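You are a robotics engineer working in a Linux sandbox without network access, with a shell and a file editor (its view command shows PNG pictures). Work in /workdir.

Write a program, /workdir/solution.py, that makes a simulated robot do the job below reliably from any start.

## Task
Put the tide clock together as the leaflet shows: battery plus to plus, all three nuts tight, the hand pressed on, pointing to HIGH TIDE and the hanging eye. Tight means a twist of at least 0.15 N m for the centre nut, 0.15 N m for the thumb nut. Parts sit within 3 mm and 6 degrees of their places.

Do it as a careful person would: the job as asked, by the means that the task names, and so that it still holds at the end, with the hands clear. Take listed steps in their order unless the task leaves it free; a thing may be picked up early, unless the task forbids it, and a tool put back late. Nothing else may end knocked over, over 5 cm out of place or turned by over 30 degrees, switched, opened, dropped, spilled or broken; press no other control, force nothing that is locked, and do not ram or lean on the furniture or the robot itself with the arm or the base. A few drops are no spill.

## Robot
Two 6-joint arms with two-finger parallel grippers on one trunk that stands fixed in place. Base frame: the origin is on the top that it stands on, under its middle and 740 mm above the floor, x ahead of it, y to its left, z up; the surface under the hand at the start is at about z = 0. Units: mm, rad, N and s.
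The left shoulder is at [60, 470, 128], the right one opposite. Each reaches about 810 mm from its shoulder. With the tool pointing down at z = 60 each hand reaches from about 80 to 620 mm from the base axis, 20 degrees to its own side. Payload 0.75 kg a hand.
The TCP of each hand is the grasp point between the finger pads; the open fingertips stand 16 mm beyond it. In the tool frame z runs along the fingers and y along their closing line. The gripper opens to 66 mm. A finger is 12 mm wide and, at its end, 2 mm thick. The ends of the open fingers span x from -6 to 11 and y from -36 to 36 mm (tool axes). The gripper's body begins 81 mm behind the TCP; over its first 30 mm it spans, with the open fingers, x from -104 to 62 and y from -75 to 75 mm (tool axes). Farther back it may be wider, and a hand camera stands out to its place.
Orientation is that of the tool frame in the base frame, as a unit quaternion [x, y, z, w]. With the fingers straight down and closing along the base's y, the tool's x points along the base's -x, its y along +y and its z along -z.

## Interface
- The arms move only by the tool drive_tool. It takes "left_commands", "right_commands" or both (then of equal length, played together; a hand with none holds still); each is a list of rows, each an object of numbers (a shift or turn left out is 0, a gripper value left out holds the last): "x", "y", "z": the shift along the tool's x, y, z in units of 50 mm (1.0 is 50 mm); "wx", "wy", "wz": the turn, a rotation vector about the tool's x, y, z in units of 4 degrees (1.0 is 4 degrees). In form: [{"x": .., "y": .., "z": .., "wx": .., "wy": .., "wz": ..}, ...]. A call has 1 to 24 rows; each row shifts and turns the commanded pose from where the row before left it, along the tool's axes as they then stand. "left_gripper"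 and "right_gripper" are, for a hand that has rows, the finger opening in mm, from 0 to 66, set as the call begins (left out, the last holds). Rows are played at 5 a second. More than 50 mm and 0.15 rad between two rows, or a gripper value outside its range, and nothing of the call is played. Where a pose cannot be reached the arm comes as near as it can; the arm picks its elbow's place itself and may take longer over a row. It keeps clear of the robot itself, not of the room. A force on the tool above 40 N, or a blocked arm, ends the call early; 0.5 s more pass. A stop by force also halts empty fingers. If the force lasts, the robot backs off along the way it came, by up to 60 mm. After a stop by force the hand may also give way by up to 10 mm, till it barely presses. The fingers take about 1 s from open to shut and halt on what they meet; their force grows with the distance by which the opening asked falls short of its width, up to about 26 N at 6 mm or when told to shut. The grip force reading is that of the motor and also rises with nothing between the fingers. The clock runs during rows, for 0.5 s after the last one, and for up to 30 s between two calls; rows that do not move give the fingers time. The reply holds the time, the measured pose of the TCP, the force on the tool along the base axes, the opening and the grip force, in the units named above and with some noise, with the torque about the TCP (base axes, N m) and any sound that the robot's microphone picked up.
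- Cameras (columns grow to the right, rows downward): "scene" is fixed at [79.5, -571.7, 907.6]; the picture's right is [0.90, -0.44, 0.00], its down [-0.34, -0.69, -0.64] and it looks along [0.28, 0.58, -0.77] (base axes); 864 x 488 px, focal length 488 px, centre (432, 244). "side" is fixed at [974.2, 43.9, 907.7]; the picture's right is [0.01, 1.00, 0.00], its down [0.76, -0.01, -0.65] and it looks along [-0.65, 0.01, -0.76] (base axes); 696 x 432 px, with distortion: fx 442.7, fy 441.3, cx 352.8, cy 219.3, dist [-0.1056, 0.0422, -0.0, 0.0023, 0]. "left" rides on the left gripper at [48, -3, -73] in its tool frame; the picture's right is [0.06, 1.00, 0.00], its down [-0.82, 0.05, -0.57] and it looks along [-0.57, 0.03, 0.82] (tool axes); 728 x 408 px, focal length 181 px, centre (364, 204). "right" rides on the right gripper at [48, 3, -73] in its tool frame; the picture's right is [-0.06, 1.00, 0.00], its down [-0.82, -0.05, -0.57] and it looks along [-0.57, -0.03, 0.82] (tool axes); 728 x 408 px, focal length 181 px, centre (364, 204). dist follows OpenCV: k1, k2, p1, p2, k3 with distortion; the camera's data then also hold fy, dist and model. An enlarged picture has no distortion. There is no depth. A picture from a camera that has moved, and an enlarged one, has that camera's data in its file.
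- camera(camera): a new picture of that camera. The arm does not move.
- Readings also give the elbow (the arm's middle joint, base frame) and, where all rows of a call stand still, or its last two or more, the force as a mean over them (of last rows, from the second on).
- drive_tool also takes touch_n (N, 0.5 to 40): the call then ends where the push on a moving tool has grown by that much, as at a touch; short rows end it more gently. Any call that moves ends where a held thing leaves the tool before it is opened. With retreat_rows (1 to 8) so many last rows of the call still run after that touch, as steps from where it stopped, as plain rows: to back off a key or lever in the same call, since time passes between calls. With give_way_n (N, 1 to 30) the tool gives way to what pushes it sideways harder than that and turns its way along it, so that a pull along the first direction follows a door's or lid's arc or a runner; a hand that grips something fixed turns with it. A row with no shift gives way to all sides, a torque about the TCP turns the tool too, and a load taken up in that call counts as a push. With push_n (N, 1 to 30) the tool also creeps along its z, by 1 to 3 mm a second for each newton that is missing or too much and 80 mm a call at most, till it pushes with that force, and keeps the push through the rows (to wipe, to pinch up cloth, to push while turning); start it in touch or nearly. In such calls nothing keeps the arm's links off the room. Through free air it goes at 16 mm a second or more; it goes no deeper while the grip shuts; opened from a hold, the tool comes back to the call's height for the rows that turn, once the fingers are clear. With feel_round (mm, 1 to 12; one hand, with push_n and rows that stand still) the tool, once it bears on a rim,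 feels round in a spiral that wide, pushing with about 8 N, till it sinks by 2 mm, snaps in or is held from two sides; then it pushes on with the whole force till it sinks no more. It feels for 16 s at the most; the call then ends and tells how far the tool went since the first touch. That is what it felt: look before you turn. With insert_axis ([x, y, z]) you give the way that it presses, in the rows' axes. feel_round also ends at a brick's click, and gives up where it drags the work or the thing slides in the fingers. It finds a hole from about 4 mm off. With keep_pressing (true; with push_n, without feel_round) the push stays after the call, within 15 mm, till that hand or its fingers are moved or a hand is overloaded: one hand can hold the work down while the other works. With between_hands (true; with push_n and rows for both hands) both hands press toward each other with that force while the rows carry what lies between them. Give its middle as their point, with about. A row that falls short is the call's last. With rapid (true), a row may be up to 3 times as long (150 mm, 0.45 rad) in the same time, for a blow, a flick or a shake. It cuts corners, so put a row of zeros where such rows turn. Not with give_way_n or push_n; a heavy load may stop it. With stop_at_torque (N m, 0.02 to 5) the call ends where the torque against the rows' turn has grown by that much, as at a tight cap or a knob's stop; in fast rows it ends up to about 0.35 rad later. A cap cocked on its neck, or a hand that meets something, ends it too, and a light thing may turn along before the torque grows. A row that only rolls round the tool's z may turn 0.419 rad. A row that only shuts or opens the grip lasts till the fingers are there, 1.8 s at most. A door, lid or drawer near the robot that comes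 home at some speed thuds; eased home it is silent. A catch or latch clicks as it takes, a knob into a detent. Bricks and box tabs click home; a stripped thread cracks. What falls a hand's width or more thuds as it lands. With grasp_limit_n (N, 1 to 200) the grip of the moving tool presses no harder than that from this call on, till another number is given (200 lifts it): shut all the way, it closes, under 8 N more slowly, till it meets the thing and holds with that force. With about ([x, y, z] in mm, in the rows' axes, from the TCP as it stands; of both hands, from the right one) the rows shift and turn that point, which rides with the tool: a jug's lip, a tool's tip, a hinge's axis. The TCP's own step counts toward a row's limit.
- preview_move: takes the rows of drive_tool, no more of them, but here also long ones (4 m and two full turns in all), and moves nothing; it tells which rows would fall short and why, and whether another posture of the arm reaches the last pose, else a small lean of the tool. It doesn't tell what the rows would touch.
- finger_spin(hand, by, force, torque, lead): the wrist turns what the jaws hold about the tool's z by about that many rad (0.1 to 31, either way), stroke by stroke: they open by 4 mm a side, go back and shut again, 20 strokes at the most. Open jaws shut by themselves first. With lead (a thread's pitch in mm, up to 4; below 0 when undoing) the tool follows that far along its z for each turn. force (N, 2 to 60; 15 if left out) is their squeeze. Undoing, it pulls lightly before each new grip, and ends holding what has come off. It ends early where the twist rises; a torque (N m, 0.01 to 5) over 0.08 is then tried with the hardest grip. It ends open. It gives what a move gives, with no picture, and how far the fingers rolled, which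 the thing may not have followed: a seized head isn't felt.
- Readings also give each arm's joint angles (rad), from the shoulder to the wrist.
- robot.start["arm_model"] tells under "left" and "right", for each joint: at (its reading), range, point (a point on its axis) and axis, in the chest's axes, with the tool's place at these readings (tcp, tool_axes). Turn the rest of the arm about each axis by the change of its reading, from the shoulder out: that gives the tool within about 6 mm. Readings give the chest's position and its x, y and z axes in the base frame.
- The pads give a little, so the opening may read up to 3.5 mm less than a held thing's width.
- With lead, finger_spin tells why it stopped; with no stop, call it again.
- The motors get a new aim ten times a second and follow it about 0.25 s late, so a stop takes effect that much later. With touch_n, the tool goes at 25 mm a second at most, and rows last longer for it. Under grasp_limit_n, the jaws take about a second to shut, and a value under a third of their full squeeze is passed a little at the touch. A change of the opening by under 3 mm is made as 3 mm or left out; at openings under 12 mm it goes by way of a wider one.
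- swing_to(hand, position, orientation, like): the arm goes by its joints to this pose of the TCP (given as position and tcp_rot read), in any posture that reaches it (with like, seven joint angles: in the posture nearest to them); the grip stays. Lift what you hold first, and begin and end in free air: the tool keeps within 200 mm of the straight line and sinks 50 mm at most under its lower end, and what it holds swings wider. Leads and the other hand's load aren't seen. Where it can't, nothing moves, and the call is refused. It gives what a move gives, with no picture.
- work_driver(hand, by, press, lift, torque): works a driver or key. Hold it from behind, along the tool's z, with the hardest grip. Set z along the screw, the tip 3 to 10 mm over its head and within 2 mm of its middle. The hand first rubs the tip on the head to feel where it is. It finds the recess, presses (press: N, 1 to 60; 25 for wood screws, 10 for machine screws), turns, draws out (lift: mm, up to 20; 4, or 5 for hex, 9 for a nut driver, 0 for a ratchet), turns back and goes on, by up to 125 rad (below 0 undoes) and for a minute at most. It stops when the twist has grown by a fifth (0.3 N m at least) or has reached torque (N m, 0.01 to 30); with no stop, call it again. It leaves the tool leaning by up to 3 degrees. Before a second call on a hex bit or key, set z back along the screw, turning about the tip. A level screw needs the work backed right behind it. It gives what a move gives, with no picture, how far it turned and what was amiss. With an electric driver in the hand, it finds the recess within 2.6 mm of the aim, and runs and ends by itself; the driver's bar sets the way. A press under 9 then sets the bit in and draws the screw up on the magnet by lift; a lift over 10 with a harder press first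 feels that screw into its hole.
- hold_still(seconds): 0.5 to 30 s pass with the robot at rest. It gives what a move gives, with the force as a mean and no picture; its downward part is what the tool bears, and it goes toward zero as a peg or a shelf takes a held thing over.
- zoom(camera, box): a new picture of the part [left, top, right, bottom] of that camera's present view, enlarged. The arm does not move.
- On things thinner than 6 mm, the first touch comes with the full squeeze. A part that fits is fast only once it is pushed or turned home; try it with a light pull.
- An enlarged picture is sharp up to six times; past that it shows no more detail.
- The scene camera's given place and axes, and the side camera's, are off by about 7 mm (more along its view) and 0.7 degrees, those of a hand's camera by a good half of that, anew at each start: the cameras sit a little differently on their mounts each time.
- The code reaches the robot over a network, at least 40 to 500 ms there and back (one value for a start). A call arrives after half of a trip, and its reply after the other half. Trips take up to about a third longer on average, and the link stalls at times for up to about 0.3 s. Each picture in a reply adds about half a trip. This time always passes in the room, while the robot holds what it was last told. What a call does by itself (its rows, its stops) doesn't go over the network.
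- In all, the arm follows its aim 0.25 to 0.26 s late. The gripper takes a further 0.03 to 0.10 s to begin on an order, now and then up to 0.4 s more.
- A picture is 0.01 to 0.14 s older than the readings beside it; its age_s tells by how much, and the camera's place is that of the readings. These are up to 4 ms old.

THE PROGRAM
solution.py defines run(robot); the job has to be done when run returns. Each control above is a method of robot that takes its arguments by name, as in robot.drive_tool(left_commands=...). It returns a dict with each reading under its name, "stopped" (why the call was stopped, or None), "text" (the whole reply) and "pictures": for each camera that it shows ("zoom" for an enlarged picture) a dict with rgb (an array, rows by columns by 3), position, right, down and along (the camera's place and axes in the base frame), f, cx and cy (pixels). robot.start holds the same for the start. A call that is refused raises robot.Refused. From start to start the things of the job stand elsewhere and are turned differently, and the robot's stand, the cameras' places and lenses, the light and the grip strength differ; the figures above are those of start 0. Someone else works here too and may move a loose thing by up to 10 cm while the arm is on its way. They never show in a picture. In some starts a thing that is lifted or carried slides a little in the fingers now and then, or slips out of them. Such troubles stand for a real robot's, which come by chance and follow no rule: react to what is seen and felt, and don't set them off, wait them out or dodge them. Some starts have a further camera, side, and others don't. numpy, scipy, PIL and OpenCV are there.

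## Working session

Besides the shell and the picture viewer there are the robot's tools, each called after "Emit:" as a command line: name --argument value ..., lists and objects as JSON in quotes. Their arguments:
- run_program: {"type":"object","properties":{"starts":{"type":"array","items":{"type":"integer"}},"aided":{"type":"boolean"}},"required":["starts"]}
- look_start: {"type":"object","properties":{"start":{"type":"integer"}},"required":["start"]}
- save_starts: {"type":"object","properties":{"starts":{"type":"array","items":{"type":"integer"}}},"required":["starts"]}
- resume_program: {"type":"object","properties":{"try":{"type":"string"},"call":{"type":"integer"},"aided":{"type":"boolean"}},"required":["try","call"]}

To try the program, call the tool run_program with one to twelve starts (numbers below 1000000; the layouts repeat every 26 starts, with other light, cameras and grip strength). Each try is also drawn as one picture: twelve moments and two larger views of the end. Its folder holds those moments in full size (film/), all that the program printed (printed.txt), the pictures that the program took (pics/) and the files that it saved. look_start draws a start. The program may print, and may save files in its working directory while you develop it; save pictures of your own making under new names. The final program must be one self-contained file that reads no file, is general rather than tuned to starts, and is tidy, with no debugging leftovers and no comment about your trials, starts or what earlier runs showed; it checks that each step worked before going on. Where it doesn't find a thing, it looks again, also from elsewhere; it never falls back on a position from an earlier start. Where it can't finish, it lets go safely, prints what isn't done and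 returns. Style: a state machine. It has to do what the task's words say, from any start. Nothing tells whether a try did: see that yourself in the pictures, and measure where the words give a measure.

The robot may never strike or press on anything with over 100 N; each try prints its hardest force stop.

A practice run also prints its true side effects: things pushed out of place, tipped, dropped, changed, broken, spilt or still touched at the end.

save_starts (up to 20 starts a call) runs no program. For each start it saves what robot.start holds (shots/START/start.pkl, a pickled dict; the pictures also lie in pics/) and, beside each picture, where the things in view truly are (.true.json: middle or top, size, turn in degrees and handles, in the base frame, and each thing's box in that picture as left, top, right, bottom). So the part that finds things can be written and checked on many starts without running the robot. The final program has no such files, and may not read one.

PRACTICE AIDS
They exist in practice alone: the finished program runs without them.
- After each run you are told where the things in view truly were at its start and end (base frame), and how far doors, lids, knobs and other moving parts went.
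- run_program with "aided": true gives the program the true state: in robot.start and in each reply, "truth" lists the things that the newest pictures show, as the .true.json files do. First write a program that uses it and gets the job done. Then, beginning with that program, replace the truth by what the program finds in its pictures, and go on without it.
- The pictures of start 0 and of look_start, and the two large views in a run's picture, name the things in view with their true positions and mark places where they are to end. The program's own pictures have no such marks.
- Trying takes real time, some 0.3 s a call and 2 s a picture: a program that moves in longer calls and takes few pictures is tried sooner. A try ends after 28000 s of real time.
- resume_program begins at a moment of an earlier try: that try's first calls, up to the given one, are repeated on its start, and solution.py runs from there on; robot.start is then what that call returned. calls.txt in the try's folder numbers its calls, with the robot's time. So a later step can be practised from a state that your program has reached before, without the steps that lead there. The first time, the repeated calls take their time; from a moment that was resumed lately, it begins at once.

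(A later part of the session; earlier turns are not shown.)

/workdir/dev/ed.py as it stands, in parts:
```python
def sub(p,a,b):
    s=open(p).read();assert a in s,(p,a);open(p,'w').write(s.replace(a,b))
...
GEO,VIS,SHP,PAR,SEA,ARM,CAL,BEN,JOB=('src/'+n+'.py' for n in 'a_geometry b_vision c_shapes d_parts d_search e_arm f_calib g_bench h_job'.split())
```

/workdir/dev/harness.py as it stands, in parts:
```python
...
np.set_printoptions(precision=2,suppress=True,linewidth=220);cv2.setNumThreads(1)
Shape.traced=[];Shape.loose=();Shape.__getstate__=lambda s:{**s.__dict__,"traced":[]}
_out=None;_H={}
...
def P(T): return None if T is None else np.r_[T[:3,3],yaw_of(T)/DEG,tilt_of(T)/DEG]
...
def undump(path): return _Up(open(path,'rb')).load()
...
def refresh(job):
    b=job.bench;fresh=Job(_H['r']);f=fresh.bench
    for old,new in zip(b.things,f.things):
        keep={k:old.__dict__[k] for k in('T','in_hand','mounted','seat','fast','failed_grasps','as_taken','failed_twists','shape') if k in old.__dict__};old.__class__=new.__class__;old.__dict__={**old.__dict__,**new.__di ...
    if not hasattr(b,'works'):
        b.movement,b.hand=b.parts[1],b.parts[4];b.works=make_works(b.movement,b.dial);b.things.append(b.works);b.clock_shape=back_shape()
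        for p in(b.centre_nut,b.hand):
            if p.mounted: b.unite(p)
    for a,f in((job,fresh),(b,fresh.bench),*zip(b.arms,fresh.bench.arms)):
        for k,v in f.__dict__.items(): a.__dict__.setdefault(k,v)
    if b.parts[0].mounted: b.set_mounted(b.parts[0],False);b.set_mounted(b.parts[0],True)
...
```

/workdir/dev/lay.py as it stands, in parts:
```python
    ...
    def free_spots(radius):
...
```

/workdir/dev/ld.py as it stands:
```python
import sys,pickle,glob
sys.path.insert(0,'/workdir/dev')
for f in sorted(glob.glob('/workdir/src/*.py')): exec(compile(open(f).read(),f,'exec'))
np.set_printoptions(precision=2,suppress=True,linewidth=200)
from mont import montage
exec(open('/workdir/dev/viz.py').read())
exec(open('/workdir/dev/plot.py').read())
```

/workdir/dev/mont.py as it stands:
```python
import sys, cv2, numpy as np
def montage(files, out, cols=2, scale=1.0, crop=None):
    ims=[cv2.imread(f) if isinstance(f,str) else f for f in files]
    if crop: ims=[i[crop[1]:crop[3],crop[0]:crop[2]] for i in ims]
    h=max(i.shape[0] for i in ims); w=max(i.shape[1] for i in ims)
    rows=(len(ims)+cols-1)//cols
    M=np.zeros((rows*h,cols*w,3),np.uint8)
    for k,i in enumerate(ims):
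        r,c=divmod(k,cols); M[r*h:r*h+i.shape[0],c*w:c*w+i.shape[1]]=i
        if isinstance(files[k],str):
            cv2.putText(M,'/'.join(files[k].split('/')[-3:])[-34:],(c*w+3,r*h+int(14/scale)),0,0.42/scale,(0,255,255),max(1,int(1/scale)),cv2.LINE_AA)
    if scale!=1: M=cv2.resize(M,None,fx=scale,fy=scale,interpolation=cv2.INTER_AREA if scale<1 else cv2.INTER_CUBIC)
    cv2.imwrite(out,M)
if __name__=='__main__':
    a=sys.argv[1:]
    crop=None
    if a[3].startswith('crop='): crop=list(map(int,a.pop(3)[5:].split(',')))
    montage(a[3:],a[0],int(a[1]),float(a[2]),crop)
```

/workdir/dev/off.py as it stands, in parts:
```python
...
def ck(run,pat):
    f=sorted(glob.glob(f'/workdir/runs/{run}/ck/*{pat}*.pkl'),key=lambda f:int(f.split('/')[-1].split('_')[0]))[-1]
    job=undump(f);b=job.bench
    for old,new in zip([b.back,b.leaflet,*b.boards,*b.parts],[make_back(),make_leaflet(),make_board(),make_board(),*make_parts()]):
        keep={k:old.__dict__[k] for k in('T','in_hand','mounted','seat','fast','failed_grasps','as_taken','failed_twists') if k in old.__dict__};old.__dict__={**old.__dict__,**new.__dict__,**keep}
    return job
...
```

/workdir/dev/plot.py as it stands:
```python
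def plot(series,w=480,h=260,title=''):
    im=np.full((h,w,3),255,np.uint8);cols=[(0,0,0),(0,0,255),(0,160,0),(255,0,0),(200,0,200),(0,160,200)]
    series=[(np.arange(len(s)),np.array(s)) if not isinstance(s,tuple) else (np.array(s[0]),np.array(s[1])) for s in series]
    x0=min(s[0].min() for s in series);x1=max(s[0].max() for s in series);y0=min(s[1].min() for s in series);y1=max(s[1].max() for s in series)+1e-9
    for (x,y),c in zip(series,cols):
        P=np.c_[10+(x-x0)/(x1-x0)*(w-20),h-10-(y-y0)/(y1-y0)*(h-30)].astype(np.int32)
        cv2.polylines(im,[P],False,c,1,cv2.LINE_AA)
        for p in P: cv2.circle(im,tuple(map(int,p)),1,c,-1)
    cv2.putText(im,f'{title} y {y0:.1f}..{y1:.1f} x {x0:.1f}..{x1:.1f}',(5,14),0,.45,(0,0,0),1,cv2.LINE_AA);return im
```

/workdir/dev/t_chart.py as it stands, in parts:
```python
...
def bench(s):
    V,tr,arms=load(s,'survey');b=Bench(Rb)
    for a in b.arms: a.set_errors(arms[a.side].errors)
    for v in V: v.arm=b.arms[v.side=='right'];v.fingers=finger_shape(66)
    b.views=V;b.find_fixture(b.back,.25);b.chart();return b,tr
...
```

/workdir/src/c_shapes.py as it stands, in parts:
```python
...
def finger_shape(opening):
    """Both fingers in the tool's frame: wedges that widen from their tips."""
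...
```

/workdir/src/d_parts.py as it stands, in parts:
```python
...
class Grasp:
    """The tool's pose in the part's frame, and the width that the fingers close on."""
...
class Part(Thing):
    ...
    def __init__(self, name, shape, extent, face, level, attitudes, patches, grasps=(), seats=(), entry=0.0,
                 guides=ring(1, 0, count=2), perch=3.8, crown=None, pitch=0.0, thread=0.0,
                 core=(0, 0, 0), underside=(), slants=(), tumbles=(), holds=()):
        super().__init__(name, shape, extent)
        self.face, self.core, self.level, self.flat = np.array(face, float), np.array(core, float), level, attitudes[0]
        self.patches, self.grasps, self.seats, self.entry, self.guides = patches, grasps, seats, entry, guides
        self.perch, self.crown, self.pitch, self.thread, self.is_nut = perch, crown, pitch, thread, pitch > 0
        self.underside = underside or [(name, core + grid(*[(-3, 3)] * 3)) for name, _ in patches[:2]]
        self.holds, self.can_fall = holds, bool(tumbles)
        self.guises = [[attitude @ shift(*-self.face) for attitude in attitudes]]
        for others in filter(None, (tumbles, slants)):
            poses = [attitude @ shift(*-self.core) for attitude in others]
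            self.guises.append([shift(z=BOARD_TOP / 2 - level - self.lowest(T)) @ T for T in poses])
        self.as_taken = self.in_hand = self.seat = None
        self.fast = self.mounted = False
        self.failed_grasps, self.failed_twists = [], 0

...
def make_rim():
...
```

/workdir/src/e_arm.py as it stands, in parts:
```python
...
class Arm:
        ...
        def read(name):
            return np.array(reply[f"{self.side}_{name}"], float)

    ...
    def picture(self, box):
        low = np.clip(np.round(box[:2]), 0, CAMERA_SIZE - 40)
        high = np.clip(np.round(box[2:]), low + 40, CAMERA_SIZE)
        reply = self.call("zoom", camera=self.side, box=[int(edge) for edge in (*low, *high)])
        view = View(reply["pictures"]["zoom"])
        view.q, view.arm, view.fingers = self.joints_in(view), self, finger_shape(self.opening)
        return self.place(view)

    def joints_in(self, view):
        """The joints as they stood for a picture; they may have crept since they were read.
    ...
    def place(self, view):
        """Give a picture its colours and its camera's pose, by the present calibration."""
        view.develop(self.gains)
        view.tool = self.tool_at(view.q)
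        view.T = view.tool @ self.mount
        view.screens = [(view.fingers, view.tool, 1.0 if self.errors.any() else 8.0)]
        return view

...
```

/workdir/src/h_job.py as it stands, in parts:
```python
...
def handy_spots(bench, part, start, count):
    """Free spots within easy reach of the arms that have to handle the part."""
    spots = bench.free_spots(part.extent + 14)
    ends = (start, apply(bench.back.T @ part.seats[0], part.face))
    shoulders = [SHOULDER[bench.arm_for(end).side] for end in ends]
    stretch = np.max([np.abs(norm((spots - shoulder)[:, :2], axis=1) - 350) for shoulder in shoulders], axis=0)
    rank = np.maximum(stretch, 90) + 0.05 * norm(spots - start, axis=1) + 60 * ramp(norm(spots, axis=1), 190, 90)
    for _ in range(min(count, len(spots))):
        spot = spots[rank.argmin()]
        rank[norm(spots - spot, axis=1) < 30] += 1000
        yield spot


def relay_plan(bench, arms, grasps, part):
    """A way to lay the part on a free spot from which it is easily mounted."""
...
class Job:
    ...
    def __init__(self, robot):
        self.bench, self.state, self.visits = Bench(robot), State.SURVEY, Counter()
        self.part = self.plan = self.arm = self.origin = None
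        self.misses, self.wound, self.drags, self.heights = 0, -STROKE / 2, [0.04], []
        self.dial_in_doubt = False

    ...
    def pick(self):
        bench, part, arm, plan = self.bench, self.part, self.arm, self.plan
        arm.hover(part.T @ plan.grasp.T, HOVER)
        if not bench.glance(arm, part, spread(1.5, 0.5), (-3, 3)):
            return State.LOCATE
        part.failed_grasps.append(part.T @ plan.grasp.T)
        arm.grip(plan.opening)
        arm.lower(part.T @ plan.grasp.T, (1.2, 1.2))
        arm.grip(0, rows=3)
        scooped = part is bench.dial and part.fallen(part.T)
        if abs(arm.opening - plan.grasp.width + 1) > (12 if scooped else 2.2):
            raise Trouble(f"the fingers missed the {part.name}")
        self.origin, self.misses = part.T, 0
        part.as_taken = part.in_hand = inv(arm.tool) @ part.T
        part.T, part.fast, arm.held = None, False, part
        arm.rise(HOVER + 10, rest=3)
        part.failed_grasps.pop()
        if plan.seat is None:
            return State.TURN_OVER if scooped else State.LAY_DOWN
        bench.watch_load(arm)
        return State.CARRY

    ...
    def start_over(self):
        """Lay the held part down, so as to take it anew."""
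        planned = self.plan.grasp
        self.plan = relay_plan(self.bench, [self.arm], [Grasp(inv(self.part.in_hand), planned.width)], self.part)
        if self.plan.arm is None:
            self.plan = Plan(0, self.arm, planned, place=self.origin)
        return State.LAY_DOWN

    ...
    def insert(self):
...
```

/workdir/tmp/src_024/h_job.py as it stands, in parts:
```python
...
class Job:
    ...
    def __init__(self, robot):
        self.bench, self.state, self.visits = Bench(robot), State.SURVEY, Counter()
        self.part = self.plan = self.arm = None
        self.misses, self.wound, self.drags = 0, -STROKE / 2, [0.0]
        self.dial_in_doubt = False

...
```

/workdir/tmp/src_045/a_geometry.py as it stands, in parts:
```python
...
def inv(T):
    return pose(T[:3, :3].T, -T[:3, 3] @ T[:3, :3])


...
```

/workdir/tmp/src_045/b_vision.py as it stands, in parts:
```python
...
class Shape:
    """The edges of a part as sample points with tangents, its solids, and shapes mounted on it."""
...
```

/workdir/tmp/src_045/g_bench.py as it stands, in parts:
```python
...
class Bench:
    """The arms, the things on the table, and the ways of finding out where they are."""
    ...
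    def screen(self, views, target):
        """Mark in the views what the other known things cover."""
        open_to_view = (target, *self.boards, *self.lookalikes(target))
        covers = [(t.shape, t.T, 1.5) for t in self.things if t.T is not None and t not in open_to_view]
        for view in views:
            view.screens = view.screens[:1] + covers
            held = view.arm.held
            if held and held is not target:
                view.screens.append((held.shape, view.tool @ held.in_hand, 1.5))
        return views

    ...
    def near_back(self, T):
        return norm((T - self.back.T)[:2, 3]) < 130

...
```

View /workdir/tmp/m.png

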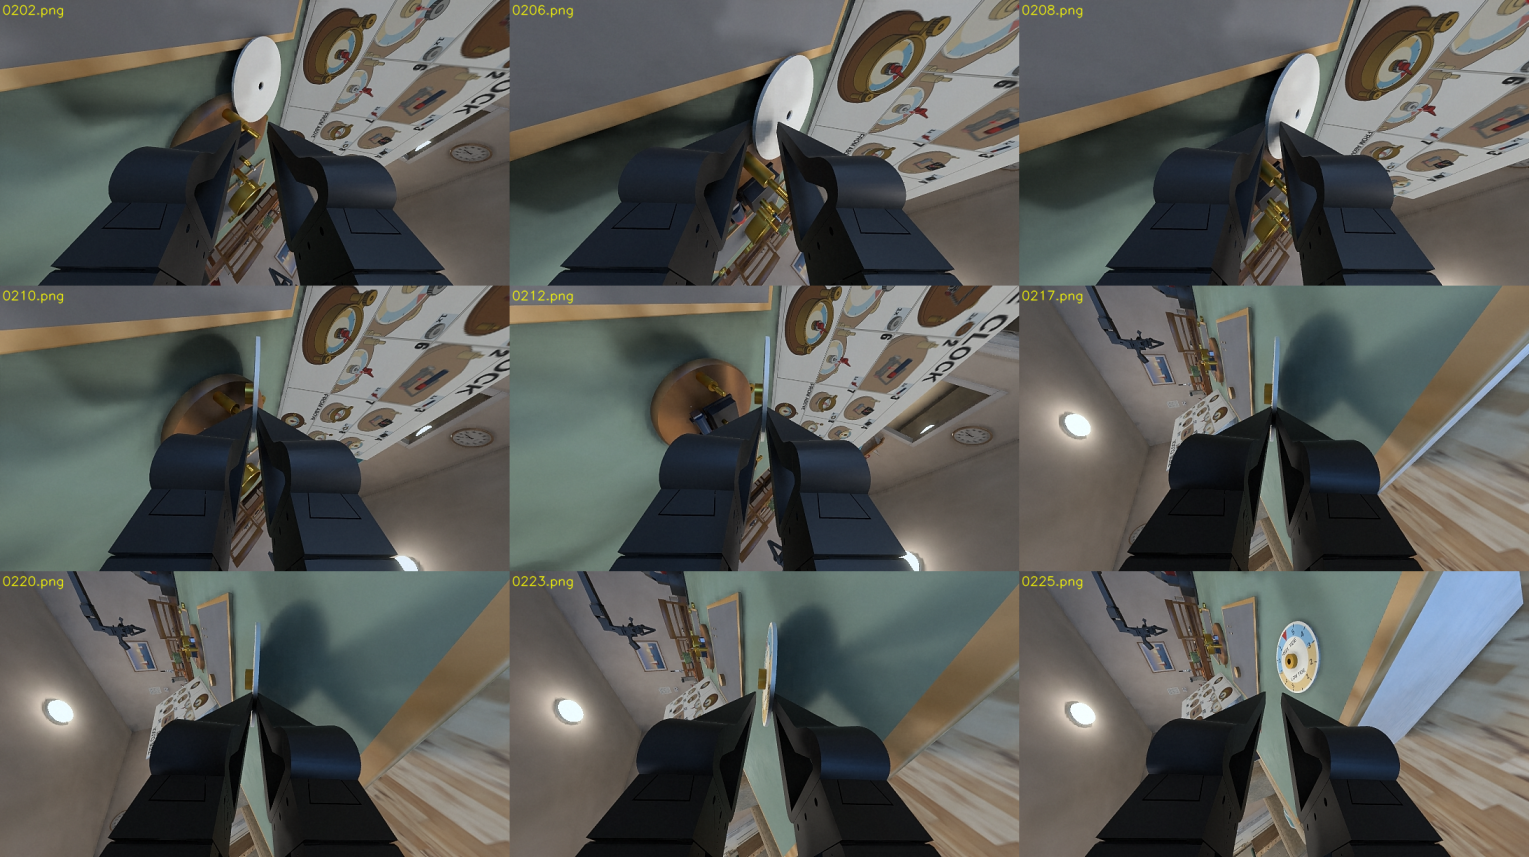

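```bash
cd /workdir; cat src/c_shapes.py
```

```text
# ------------------------------------------------------------------ shapes
# Each part's origin is under its middle (or its spindle); x points to the
# hanging eye once it is mounted. The battery's z runs to its plus end.

EYE_X, STUD_Y = 89.0, 69.0
STUD_TOP, POST_TOP, BACK_TOP, BOARD_TOP = 70.0, 48.0, 18.0, 8.0


def back_shape():
    s = Shape(3)
    s.circle(80, BACK_TOP)
    s.cylinder(80, 0, BACK_TOP)
    s.spacing = 1.5
    s.circle(11, 7, (EYE_X, 0), (-2, 2))
    s.cylinder(11, 0, 7, (EYE_X, 0))
    for half in (22.4, 25.4):
        for z in (BACK_TOP, 23):
            s.rectangle(9 - half, 9 + half, -half, half, z)
    s.box(-35, -23, -25.4, 25.4, 0, 22)
    for way in (1, -1):
        wall, clip, contact = (sorted(way * np.array(span)) for span in ((22.4, 25.4), (15, 21), (25.4, 28.6)))
        s.box(9 + wall[0], 9 + wall[1], -25.4, 25.4, 0, 23)
        s.box(-16.4, 34.4, *wall, 0, 23)
        post = (0, way * STUD_Y)
        s.drum(6, BACK_TOP, POST_TOP, post)
        s.flank(2.9, POST_TOP, STUD_TOP - 2, post)
        s.cylinder(2.9, 0, STUD_TOP - 1, post)
        s.circle(1.95, STUD_TOP, post)
        for z in (BACK_TOP, 22):
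            s.line((-29 + way * 6, -14, z), (-29 + way * 6, 14, z))
        for x in (-39.3, -21.8):
            s.box(x, x + 3.1, *clip, 0, 29.2)
            for y in clip:
                s.line((x, y, 29.2), (x + 3.1, y, 29.2))
        for z in (BACK_TOP, 29.2):
            s.line((-39.3, clip[0], z), (-39.3, clip[1], z))
        s.box(-35, -23, *contact, 0, 30.8)
        for y, z in ((28.6, BACK_TOP), (28.6, 30.8), (25.4, 22)):
            s.line((-35, way * y, z), (-23, way * y, z))
    return s


def battery_shape():
    s = Shape(1)
    s.drum(7, -25, 25)
    s.circle(7, 11.45)
    return s


def movement_shape():
    s = Shape(1.5)
    corners = [(-13, -22), (31, -22), (31, 22), (-13, 22)]
    s.prism(corners, 0, 19.5)
    for corner in corners:
        s.line((*corner, 0), (*corner, 19.5))
    s.spacing = 0.8
    for radius, z0, z1, ridge in ((3.76, 24.5, 38, 30), (2.78, 39.5, 43, 43), (1.6, 43, 49, 49)):
        s.flank(radius, z0, z1)
        s.cylinder(radius, 0, z1)
        s.circle(radius, ridge)
    return s


def dial_shape():
    s = Shape(3)
    for radius in (49, 45.75, 32.2):
        s.circle(radius, 3.2)
    s.circle(49, 0)
    s.cylinder(49, 0, 3.2)
    s.spacing = 0.8
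    s.circle(5.45, 0)
    s.drum(10.5, 3.2, 11)
    s.circle(4.25, 11)
    s.outline([(45.7, 6.8), (32.1, 0), (45.7, -6.8), (45.7, 6.8)], 3.2)
    return s


def nut_shape(radius, height, bore):
    """A knurled drum with a conical, countersunk underside."""
    s, foot, waist = Shape(0.8), bore + 1.2, 3
    slope = waist / (radius - foot)
    s.circle(radius, height)
    s.cylinder(radius - 0.2, waist, height)
    s.solids.append(Solid([(0, 0, 1, waist), *((*normal, slope * foot) for normal in ring(slope, -1, count=8))],
                          radius=radius - 0.2, bore=foot))
    s.spacing = 0.45
    for r, z in ((bore, height), (bore, 1.2), (foot, 0)):
        s.circle(r, z)
    s.spacing = 1.8
    s.flank(radius - 0.1, waist, height)
    s.circle(radius + 0.25, waist)
    return s


def hand_shape():
    s = Shape(0.8)
    s.drum(7, 0, 9.8)
    s.prism([(6, -3.87), (39.9, -0.66), (39.9, 0.66), (6, 3.87)], 0.3, 1.75)
    s.prism([(-15.95, -4.92), (-6, -3.17), (-6, 3.17), (-15.95, 4.92)], 0.3, 1.75)
    return s


def rim_shape():
    s = Shape(3)
    for radius, z in ((50.9, 38), (50.9, 0.8), (54, 0.8)):
        s.circle(radius, z)
    s.cylinder(54, 0.8, 38, bore=50.9)
    s.cylinder(54.6, 37, 38, bore=50.9)
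    for way in (1, -1):
        angle, ear = way * np.pi / 2, (0, way * STUD_Y)
        s.spacing = 3
        s.circle(54.6, 38, arc=(angle + 0.2, angle + np.pi - 0.2))
        s.spacing = 1
        s.circle(3.4, 38, ear)
        s.cylinder(10.05, 30.3, 38, ear, 3.4)
        s.box(-8.85, 8.85, *sorted((way * 52, way * 64)), 30.3, 38)
        for z in (30.3, 38):
            s.circle(10.05, z, ear, (angle - 2.1, angle + 2.1))
            for x in (-8.85, 8.85):
                s.line((x, way * 55, z), (x, way * 62, z))
    return s


def finger_shape(opening):
    """Both fingers in the tool's frame: wedges that widen from their tips."""
    s = Shape(0.7)
    for way in (1, -1):
        y = opening / 2
        s.line((8.55, way * y, 16), (-1.7, way * y, 16))
        s.line((-1.7, way * y, 16), (-6.47, way * (y + 0.33), -9))
        s.line((8.55, way * (y + 1), 16), (13.7, way * (y + 11.5), -9))
        s.solids.append(Solid([(0, 0, 1, 16), (0, -way, 0, -y), (0, way, 0.42, y + 7.7),
                               (1, 0, 0.21, 11.9), (-1, 0, 0.19, 4.7)]))
        s.box(-15, 40, *sorted((way * (y + 6), way * (y + 35))), -90, -52)
    s.box(-104, 20, -75, 75, -120, -70)
    return s


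def leaflet_shape():
    """The leaning sheet and the room behind it, from the middle of its lower edge."""
    s = Shape(8)
    s.line((0, -210, 0), (0, 210, 0))
    s.spacing = 1
    for y in (-210, 210):
        s.line((0, y, 0), (12, y, 20))
    s.solids.append(Solid([(-0.866, 0, 0.5, 0), (1, 0, 0, 175), (0, 1, 0, 210), (0, -1, 0, 210), (0, 0, 1, 265)]))
    return s


def board_shape():
    s = Shape(8)
    s.box(-130, 130, -135, 135, -10, BOARD_TOP)
    for border in (0, 8):
        s.rectangle(border - 130, 130 - border, border - 135, 135 - border, BOARD_TOP)
    return s


def stand_shape():
    """The robot's pole and the feet of its arms."""
    s = Shape(8)
    s.cylinder(24, 0, 1000)
    s.cylinder(46, 0, 55)
    for shoulder in SHOULDER.values():
        s.cylinder(105, 0, 15, shoulder[:2])
        s.cylinder(78, 0, 190, shoulder[:2])
    return s


@lru_cache
def gripper_points(opening):
    """Points on the gripper's hull in the tool's frame, and the room each should keep."""
    points = [(x, way * (opening / 2 + y), 16 - up)
              for up in (0, 4, 8, 14, 20, 28, 36, 46, 58, 72, 86) for way in (1, -1)
              for x in np.linspace(-6 - 0.15 * up, 9 + 0.21 * up + max(up - 58, 0) / 2, 4)
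              for y in np.linspace(0, 2 + 0.42 * up, 2 + up // 25)]
    points += [(x, y, z) for x in np.linspace(-104, 62, 7) for y in np.linspace(-75, 75, 7)
               for z in (-81, -140) if z == -81 or abs(y) == 75 or x in (-104, 62)]
    points = np.array(points)
    return points, np.minimum(0.1 * (16 - points[:, 2]), 10)
```

```bash
cd /workdir; python3 dev/mont.py tmp/m.png 3 0.7 runs/048_start211/o/06{10,12,14,20,26,28,34,50,52}_* 
```

```text
(no output)
```

View /workdir/tmp/m.png

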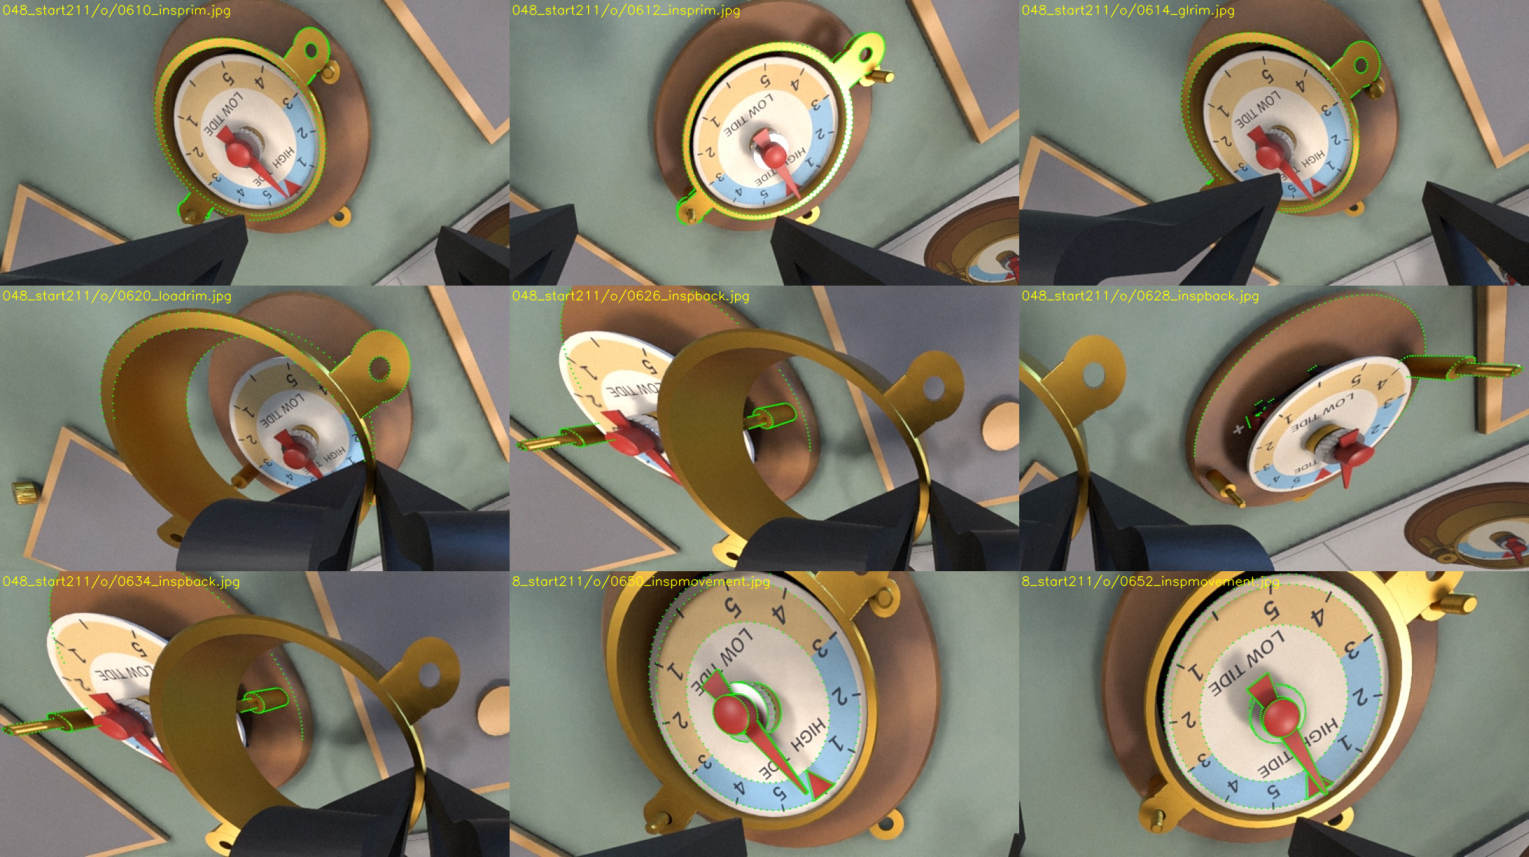

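```bash
cd /workdir; cat dev/off.py; cat dev/ed.py; cat dev/lay.py; cat > tmp/t1.py <<'E'
import sys; sys.path.insert(0,'dev')
from off import *
job=ck('048_start211','639_RECOVER*')
b=job.bench;p=job.part;a=job.arm
for r in (102,90,80,70,60):
    s=b.free_spots(r);print(r,len(s))
h=a.held;a.held=None
for r in (102,90,80,70,60):
    s=b.free_spots(r);print('no held',r,len(s),s[:8].tolist())
print([(t.name,P(t.T)) for t in b.things])
E
python3 tmp/t1.py
```

```text
exec(open('/workdir/dev/ld.py').read());exec(open('/workdir/dev/harness.py').read())
import time
def ck(run,pat):
    f=sorted(glob.glob(f'/workdir/runs/{run}/ck/*{pat}*.pkl'),key=lambda f:int(f.split('/')[-1].split('_')[0]))[-1]
    job=undump(f);b=job.bench
    for old,new in zip([b.back,b.leaflet,*b.boards,*b.parts],[make_back(),make_leaflet(),make_board(),make_board(),*make_parts()]):
        keep={k:old.__dict__[k] for k in('T','in_hand','mounted','seat','fast','failed_grasps','as_taken','failed_twists') if k in old.__dict__};old.__dict__={**old.__dict__,**new.__dict__,**keep}
    return job
def ckn(run,n):
    num=lambda f:int(f.split('/')[-1].split('_')[0]);j=undump(max((c for c in glob.glob(f'/workdir/runs/{run}/ck/*.pkl') if num(c)<=n),key=lambda c:(num(c),'PLAN' in c)));b=j.bench
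    for o,new in zip([b.back,b.leaflet,*b.boards,*b.parts],[make_back(),make_leaflet(),make_board(),make_board(),*make_parts()]):
        o.__dict__={**new.__dict__,**{x:o.__dict__[x] for x in('T','in_hand','mounted','seat','fast')}}
    b.back.shape.carry([(p.shape,p.seat) for p in b.parts if p.mounted]);return j
def sub(p,a,b):
    s=open(p).read();assert a in s,(p,a);open(p,'w').write(s.replace(a,b))
def cut(p,a,b,new):
    s=open(p).read();i=s.index(a);j=s.index(b,i) if b else len(s);open(p,'w').write(s[:i]+new+s[j:])
GEO,VIS,SHP,PAR,SEA,ARM,CAL,BEN,JOB=('src/'+n+'.py' for n in 'a_geometry b_vision c_shapes d_parts d_search e_arm f_calib g_bench h_job'.split())
exec(open('/workdir/dev/ld.py').read())
import json,time,types
cv2.setNumThreads(1)
def truths(s):
    T={}
    for f in glob.glob(f'/workdir/shots/{s}/pics/*.true.json'):
        for t in json.load(open(f))['things']: T[(t['name'],tuple(t.get('centre',[0])))]=t
    return list(T.values())
def layout(s):
    rob=types.SimpleNamespace(start=pickle.load(open(f'/workdir/shots/{s}/start.pkl','rb')))
    b=Bench(rob);tr=truths(s);g=lambda n:[t for t in tr if t['name'].endswith(n)]
    up=lambda t,z=0:upright((*t['centre'][:2],z),(t['yaw']+90)*DEG)
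    b.back.T=up(g('back')[0])@shift(-8.5)
    t=(g('leaflet')+[dict(centre=[600,b.back.T[1,3],0],yaw=-90)])[0];b.leaflet.T=up(t)@shift(-87.5)
    for bo,t in zip(b.boards,g('board')): bo.T=up(t)
    ba,mo,di,cn,ha,ri,t1,t2=b.parts
    def put(p,t,dx,dz):
        p.T=up(t,t['centre'][2])@shift(-dx,0,-dz)
    for p,n,k,dx,dz in((mo,'movement',0,9,24.5),(di,'dial',0,0,5.5),(cn,'centre nut',0,0,5.5),(ha,'hand',0,12,5.5),(ri,'rim',0,0,19),(t1,'thumb nut',0,0,6.5),(t2,'thumb nut',1,0,6.5)):
        if len(g(n))>k: put(p,g(n)[k],dx,dz)
    if g('battery'): t=g('battery')[0];ba.T=upright(t['centre'],t['yaw']*DEG)@ba.flat
    def free_spots(radius):
        P=grid(range(-30,700,16),range(-620,740,16),[0]);ok=(P[:,0]<680-radius)&(P[:,0]>-20+radius)&(abs(P[:,1]-60)<660-radius)
        for t in b.things:
            if t.T is None: continue
            if t in b.boards:
                d=t.shape.distance(apply(inv(t.T),P-[0,0,1]));L=apply(inv(t.T),P)
                e=np.maximum(abs(L[:,0])-130,abs(L[:,1])-135);ok&=(e>radius)|(e<-radius-8);P[e<0,2]=8
            else: ok&=np.min([t.shape.distance(apply(inv(t.T),P*[1,1,0]+h*Z)) for h in(3,10,22)],axis=0)>radius
        return P[ok]
    b.free_spots=free_spots
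    return b
def mount(b,p):
    p.T=b.back.T@p.seats[0];b.set_mounted(p,True)
def plan_for(b,p):
    j=Job.__new__(Job);j.bench,j.part,j.visits,j.state=b,p,Counter(),State.PLAN_PICK
    try: j.plan_pick()
    except Trouble: pass
    return j.plan
def desc(pl): return f"{pl.cost:.1f}"+(f"{pl.arm.side[0]}{'' if pl.seat is not None else 'R'}{round(pl.grasp.lean/DEG) or ''}" if pl.arm else '')
102 0
90 28
80 75
70 108
60 182
no held 102 0 []
no held 90 28 [[66, -252, 0], [66, -236, 0], [66, -220, 0], [66, -204, 0], [66, -188, 0], [66, -172, 0], [82, -252, 0], [82, -236, 0]]
no held 80 75 [[50, -268, 0], [50, -252, 0], [50, -236, 0], [50, -220, 0], [50, -204, 0], [50, -188, 0], [50, -172, 0], [66, -268, 0]]
no held 70 108 [[50, -268, 0], [50, -252, 0], [50, -236, 0], [50, -220, 0], [50, -204, 0], [50, -188, 0], [50, -172, 0], [50, -156, 0]]
no held 60 182 [[34, -284, 0], [34, -268, 0], [34, -252, 0], [34, -236, 0], [34, -220, 0], [34, -204, 0], [34, -188, 0], [34, -172, 0]]
[('stand', array([0., 0., 0., 0., 0.])), ('leaflet', array([509.19, 116.35,   0.  ,  -2.67,   0.  ])), ('back', array([336.07, 136.73,  -0.06,  -8.02,   0.  ])), ('board', array([ 331.64, -172.53,    0.  ,    1.97,    0.  ])), ('board', array([344.88, 390.24,  -0.  ,  -0.29,   0.  ])), ('battery', None), ('movement', None), ('dial', None), ('centre nut', None), ('hand', None), ('dial', None), ('centre nut', array([ 566.95, -146.77,    2.5 ,   -0.09,    1.06])), ('hand', array([ 196.51, -160.92,    7.36, -178.11,   39.13])), ('movement', None)]
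```

```bash
cd /workdir; cat > tmp/t1.py <<'E'
import sys; sys.path.insert(0,'dev')
exec(open('/workdir/dev/ld.py').read());exec(open('/workdir/dev/harness.py').read())
import time
num=lambda f:int(f.split('/')[-1].split('_')[0])
for run in sorted(glob.glob('runs/048_*')+glob.glob('runs/045_*')):
    fs=sorted(glob.glob(run+'/ck/*_CARRY_rim.pkl'),key=num)
    seen=set()
    for f in fs:
        job=undump(f);b=job.bench;p=job.part;a=job.arm
        if a.side in seen: continue
        seen.add(a.side)
        new=make_rim();p.__dict__={**new.__dict__,**{k:p.__dict__[k] for k in('T','in_hand','mounted','seat','fast','failed_grasps')}}
        out=[]
        for r in (102,69):
            sp=Bench.free_spots(b,r);b.free_spots=lambda _:sp
            t=time.time();pl=relay_plan(b,[a],[Grasp(inv(p.in_hand),3.5)],p)
            out.append((r,len(sp),round(pl.cost,1),None if pl.arm is None else pl.place[:3,3].round().tolist(),round(time.time()-t)))
        print(run[5:],a.side,out,flush=True)
E
timeout 560 python3 tmp/t1.py
```

```text
045_start157 right [(102, 6, np.float64(0.1), [482.0, -444.0, 0.0], 3), (69, 160, np.float64(0.1), [258.0, -428.0, 0.0], 4)]
045_start158 right [(102, 6, np.float64(1.7), [82.0, 164.0, 0.0], 3), (69, 248, np.float64(0.3), [114.0, 84.0, 0.0], 7)]
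045_start159 right [(102, 0, inf, None, 0), (69, 152, np.float64(0.4), [82.0, 148.0, 0.0], 5)]
045_start160 right [(102, 0, inf, None, 0), (69, 1, np.float64(1.8), [322.0, -428.0, 0.0], 2)]
045_start161 right [(102, 6, np.float64(1.4), [386.0, -412.0, 0.0], 6), (69, 224, np.float64(1.1), [98.0, 132.0, 0.0], 7)]
045_start162 right [(102, 0, inf, None, 0), (69, 115, np.float64(0.3), [114.0, 116.0, 0.0], 6)]
045_start163 right [(102, 0, inf, None, 0), (69, 8, np.float64(0.7), [66.0, -124.0, 0.0], 7)]
045_start165 right [(102, 0, inf, None, 0), (69, 90, np.float64(0.2), [130.0, 36.0, 0.0], 5)]
045_start166 right [(102, 10, np.float64(0.3), [98.0, 148.0, 0.0], 5), (69, 121, np.float64(0.3), [98.0, 116.0, 0.0], 6)]
045_start167 right [(102, 8, np.float64(1.4), [482.0, -412.0, 0.0], 6), (69, 318, np.float64(0.2), [114.0, 84.0, 0.0], 6)]
045_start174 right [(102, 0, inf, None, 0), (69, 71, np.float64(2.6), [98.0, 116.0, 0.0], 5)]
048_start200 right [(102, 7, inf, None, 4), (69, 167, np.float64(0.2), [66.0, -156.0, 0.0], 5)]
048_start200 left [(102, 13, inf, None, 3), (69, 143, np.float64(0.1), [210.0, 596.0, 0.0], 5)]
048_start201 right [(102, 1, np.float64(1.0), [98.0, 164.0, 0.0], 1), (69, 130, np.float64(0.5), [114.0, 164.0, 0.0], 5)]
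048_start202 right [(102, 2, np.float64(0.3), [130.0, 148.0, 0.0], 1), (69, 197, np.float64(0.3), [98.0, 132.0, 0.0], 6)]
048_start202 left [(102, 2, inf, None, 6), (69, 235, np.float64(0.3), [130.0, 132.0, 0.0], 6)]
048_start203 right [(102, 10, np.float64(1.5), [114.0, 148.0, 0.0], 4), (69, 163, np.float64(0.3), [146.0, 68.0, 0.0], 5)]
048_start203 left [(102, 0, inf, None, 0), (69, 96, np.float64(0.0), [274.0, 628.0, 0.0], 4)]
048_start204 right [(102, 0, inf, None, 0), (69, 80, np.float64(1.2), [66.0, -140.0, 0.0], 8)]
048_start204 left [(102, 19, inf, None, 15), (69, 220, np.float64(0.1), [258.0, 612.0, 0.0], 4)]
048_start205 right [(102, 6, np.float64(0.6), [98.0, 164.0, 0.0], 3), (69, 248, np.float64(0.1), [82.0, 132.0, 0.0], 5)]
048_start205 left [(102, 1, inf, None, 2), (69, 159, np.float64(0.2), [82.0, 196.0, 0.0], 10)]
048_start206 right [(102, 0, inf, None, 0), (69, 206, np.float64(0.1), [82.0, 116.0, 0.0], 5)]
048_start207 right [(102, 6, np.float64(1.6), [370.0, -412.0, 0.0], 6), (69, 226, np.float64(0.2), [114.0, -92.0, 0.0], 7)]
048_start207 left [(102, 9, inf, None, 9), (69, 193, np.float64(0.2), [66.0, 180.0, 0.0], 5)]
048_start208 right [(102, 0, inf, None, 0), (69, 1, np.float64(2.9), [370.0, -428.0, 0.0], 3)]
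048_start208 left [(102, 2, inf, None, 4), (69, 89, inf, None, 23)]
048_start209 right [(102, 6, np.float64(0.0), [482.0, -444.0, 0.0], 3), (69, 136, np.float64(0.0), [354.0, -428.0, 0.0], 4)]
048_start210 right [(102, 2, np.float64(1.7), [82.0, 164.0, 0.0], 1), (69, 125, np.float64(0.3), [114.0, 84.0, 0.0], 5)]
048_start210 left [(102, 0, inf, None, 0), (69, 93, np.float64(0.1), [274.0, 628.0, 0.0], 5)]
048_start211 right [(102, 0, inf, None, 0), (69, 72, np.float64(3.4), [594.0, -268.0, 0.0], 25)]
048_start211 left [(102, 0, inf, None, 0), (69, 111, np.float64(4.2), [98.0, -156.0, 0.0], 27)]
```

```bash
cd /workdir; python3 - <<'E'
exec(open('dev/ed.py').read())
sub(JOB,"    spots = bench.free_spots(part.extent + 14)\n","    spots = bench.free_spots(min(part.extent, 60) + 14)        # the rim's ears pass over low things\n")
sub(JOB,"        self.part = self.plan = self.arm = self.origin = None\n","        self.part = self.plan = self.arm = None\n")
sub(JOB,"        self.origin, self.misses = part.T, 0\n        part.as_taken","        if part.origin is None or not bench.near_back(part.T):\n            part.origin = part.T\n        part.as_taken")
sub(JOB,"        part.T, part.fast, arm.held = None, False, part\n","        part.T, part.fast, arm.held, self.misses = None, False, part, 0\n")
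sub(JOB,"place=self.origin)","place=self.part.origin)")
sub(PAR,"self.as_taken = self.in_hand = self.seat = None","self.origin = self.as_taken = self.in_hand = self.seat = None")
sub(ARM,"        view.q, view.arm, view.fingers = self.joints_in(view), self, finger_shape(self.opening)\n","        view.q, view.arm, view.held, view.fingers = self.joints_in(view), self, self.held, finger_shape(self.opening)\n")
sub(BEN,"""            held = view.arm.held
            if held and held is not target:
                view.screens.append((held.shape, view.tool @ held.in_hand, 1.5))
""","""            if view.held and view.held is not target:
                view.screens.append((view.held.shape, view.tool @ view.held.in_hand, 1.5))
""")
sub('dev/harness.py',"Shape.traced=[];","View.held=None;Shape.traced=[];")
sub('dev/harness.py',"'as_taken','failed_twists','shape')","'as_taken','failed_twists','shape','origin')")
E
grep -n "met something" runs/048_*/out.txt; for r in 208; do grep -B22 -A12 "met something" runs/048_start$r/out.txt | sed 's/  */ /g' | cut -c1-170 | head -90; done
```

```text
runs/048_start204/out.txt:57:[114 276] TROUBLE the left hand met something
runs/048_start205/out.txt:29:[96 266] TROUBLE the left hand met something
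runs/048_start208/out.txt:503:[627 1827] TROUBLE the left hand met something
runs/048_start208/out.txt:514:[640 1872] TROUBLE the left hand met something
runs/048_start211/out.txt:528:[643 1827] TROUBLE the left hand met something
runs/048_start211/out.txt:558:[674 1906] TROUBLE the left hand met something
[603 1758] grip 33 33.4
[605 1762] grip 66 66.1
[605 1762] ===== CHOOSE thumbnut cpu 538
[605 1762] ===== LOCATE thumbnut cpu 538
[610 1776] inspect thumb nut [131.37 -77.18 0.79 102.35 0. ] marks [0.89] [[128, -79, 7, -73], [335, 34, 69, -51]]
[610 1776] ===== CHECK thumbnut cpu 542
[610 1776] ===== PLAN_PICK thumbnut cpu 542
[610 1776] plan thumb nut direct 0.2 left lean 0 38.94 [338.7 35.91 56.22 121.36 0. ]
[610 1776] ===== PICK thumbnut cpu 542
[614 1791] glance thumb nut True 0.84 140 [-0.53 0.37 -0.28 0. 0. 0. ]
[615 1793] grip 39 39.1
[616 1796] descend left [ 2.13 1.21 3.32 -0.27 0.27 0.27] F [-0.1 -2.2 2.6]
[617 1799] descend left [ 0.62 0.09 0.14 -0.02 0.33 -0.27] F [-0.5 -1.6 0.9]
[618 1801] grip 0 22.8
[620 1804] load thumb nut 0.9 change [ 0.29 0.04 0.53 0.06 -0.56 -0. ] vs plan [-1.16 -0.09 -2.97 0.02 0.14 0.28] w 22.8
[620 1804] ===== CARRY thumbnut cpu 544
[623 1814] load thumb nut 0.86 change [ 0.13 0.04 0.1 0.18 -0.25 0.02] vs plan [-1.12 -0.07 -3.06 0.19 0.4 0.26] w 22.8
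[624 1814] stands None 0.65 382 [0.06 0.42 0.02] [[342, 103, 35, -89]]
[624 1814] ===== ALIGN thumbnut cpu 546
[625 1820] descend left [-2.42 -0.86 3.09 -0.07 -0.49 -0. ] F [ 1.1 -1.1 2. ]
[626 1823] descend left [ 0.43 -0.75 -1.93 -0.04 -0.09 -0.12] F [-0.1 0.4 10.1]
[627 1827] descend left [ 0.58 0.8 -1.51 -0.03 0.09 0.04] F [ 0.6 -0.6 14.6]
[627 1827] TROUBLE the left hand met something
[627 1827] ===== RECOVER thumbnut cpu 546
[628 1829] ===== LOCATE_BACK thumbnut cpu 546
[633 1839] inspect back [337.08 104.93 0.08 1.38 0. ] marks [0.71] [[342, 103, 35, -89]]
[633 1839] ===== CARRY thumbnut cpu 559
[636 1859] load thumb nut 0.81 change [-0.18 0.03 -0.05 0.19 -0.03 -0.03] vs plan [-1.31 -0.04 -3.01 0.39 0.43 0.29] w 22.8
[637 1859] stands None 0.71 371 [-0.3 -0.03 0.02] [[342, 103, 35, -89]]
[637 1859] ===== ALIGN thumbnut cpu 561
[638 1866] descend left [-2.28 -0.91 3.11 -0.13 -0.43 -0.03] F [-0.1 0.7 0.9]
[639 1869] descend left [-0.35 -0.13 -2.19 0.02 -0.21 0.1 ] F [-0.1 -1. 10.1]
[640 1872] descend left [ 0.55 -0.93 -1.91 0.13 0.27 0.11] F [-0.5 -1.1 13. ]
[640 1872] TROUBLE the left hand met something
[640 1872] ===== RECOVER thumbnut cpu 561
[641 1874] ===== LOCATE_BACK thumbnut cpu 561
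[646 1885] inspect back [337.07 104.88 0.42 1.34 0. ] marks [0.71] [[342, 103, 35, -89]]
[646 1885] ===== CARRY thumbnut cpu 573
[649 1905] load thumb nut 0.88 change [-0.1 -0.01 0.04 -0.03 0.1 -0. ] vs plan [-1.38 -0.04 -3.06 0.36 0.33 0.29] w 22.8
[650 1905] stands None 0.72 375 [-0.36 -0.16 0.02] [[342, 103, 35, -89]]
[650 1905] ===== ALIGN thumbnut cpu 575
[651 1911] descend left [-2.4 -1.75 3.87 0.15 -0.46 0.06] F [ 0.7 -0.5 1.8]
[652 1914] descend left [-0.25 0.07 -1.51 0.01 0.07 0.09] F [0.7 0.3 8.9]
[653 1914] load thumb nut 0.92 change [ 0.15 -0.05 0.15 -0.13 -0.35 0. ] vs plan [-1.35 -0.03 -3.2 0.22 0.68 0.29] w 22.8
[654 1914] stands None 0.75 468 [0.34 0.33 0.02] [[342, 103, 35, -89]]
[654 1914] ===== INSERT thumbnut cpu 577
```

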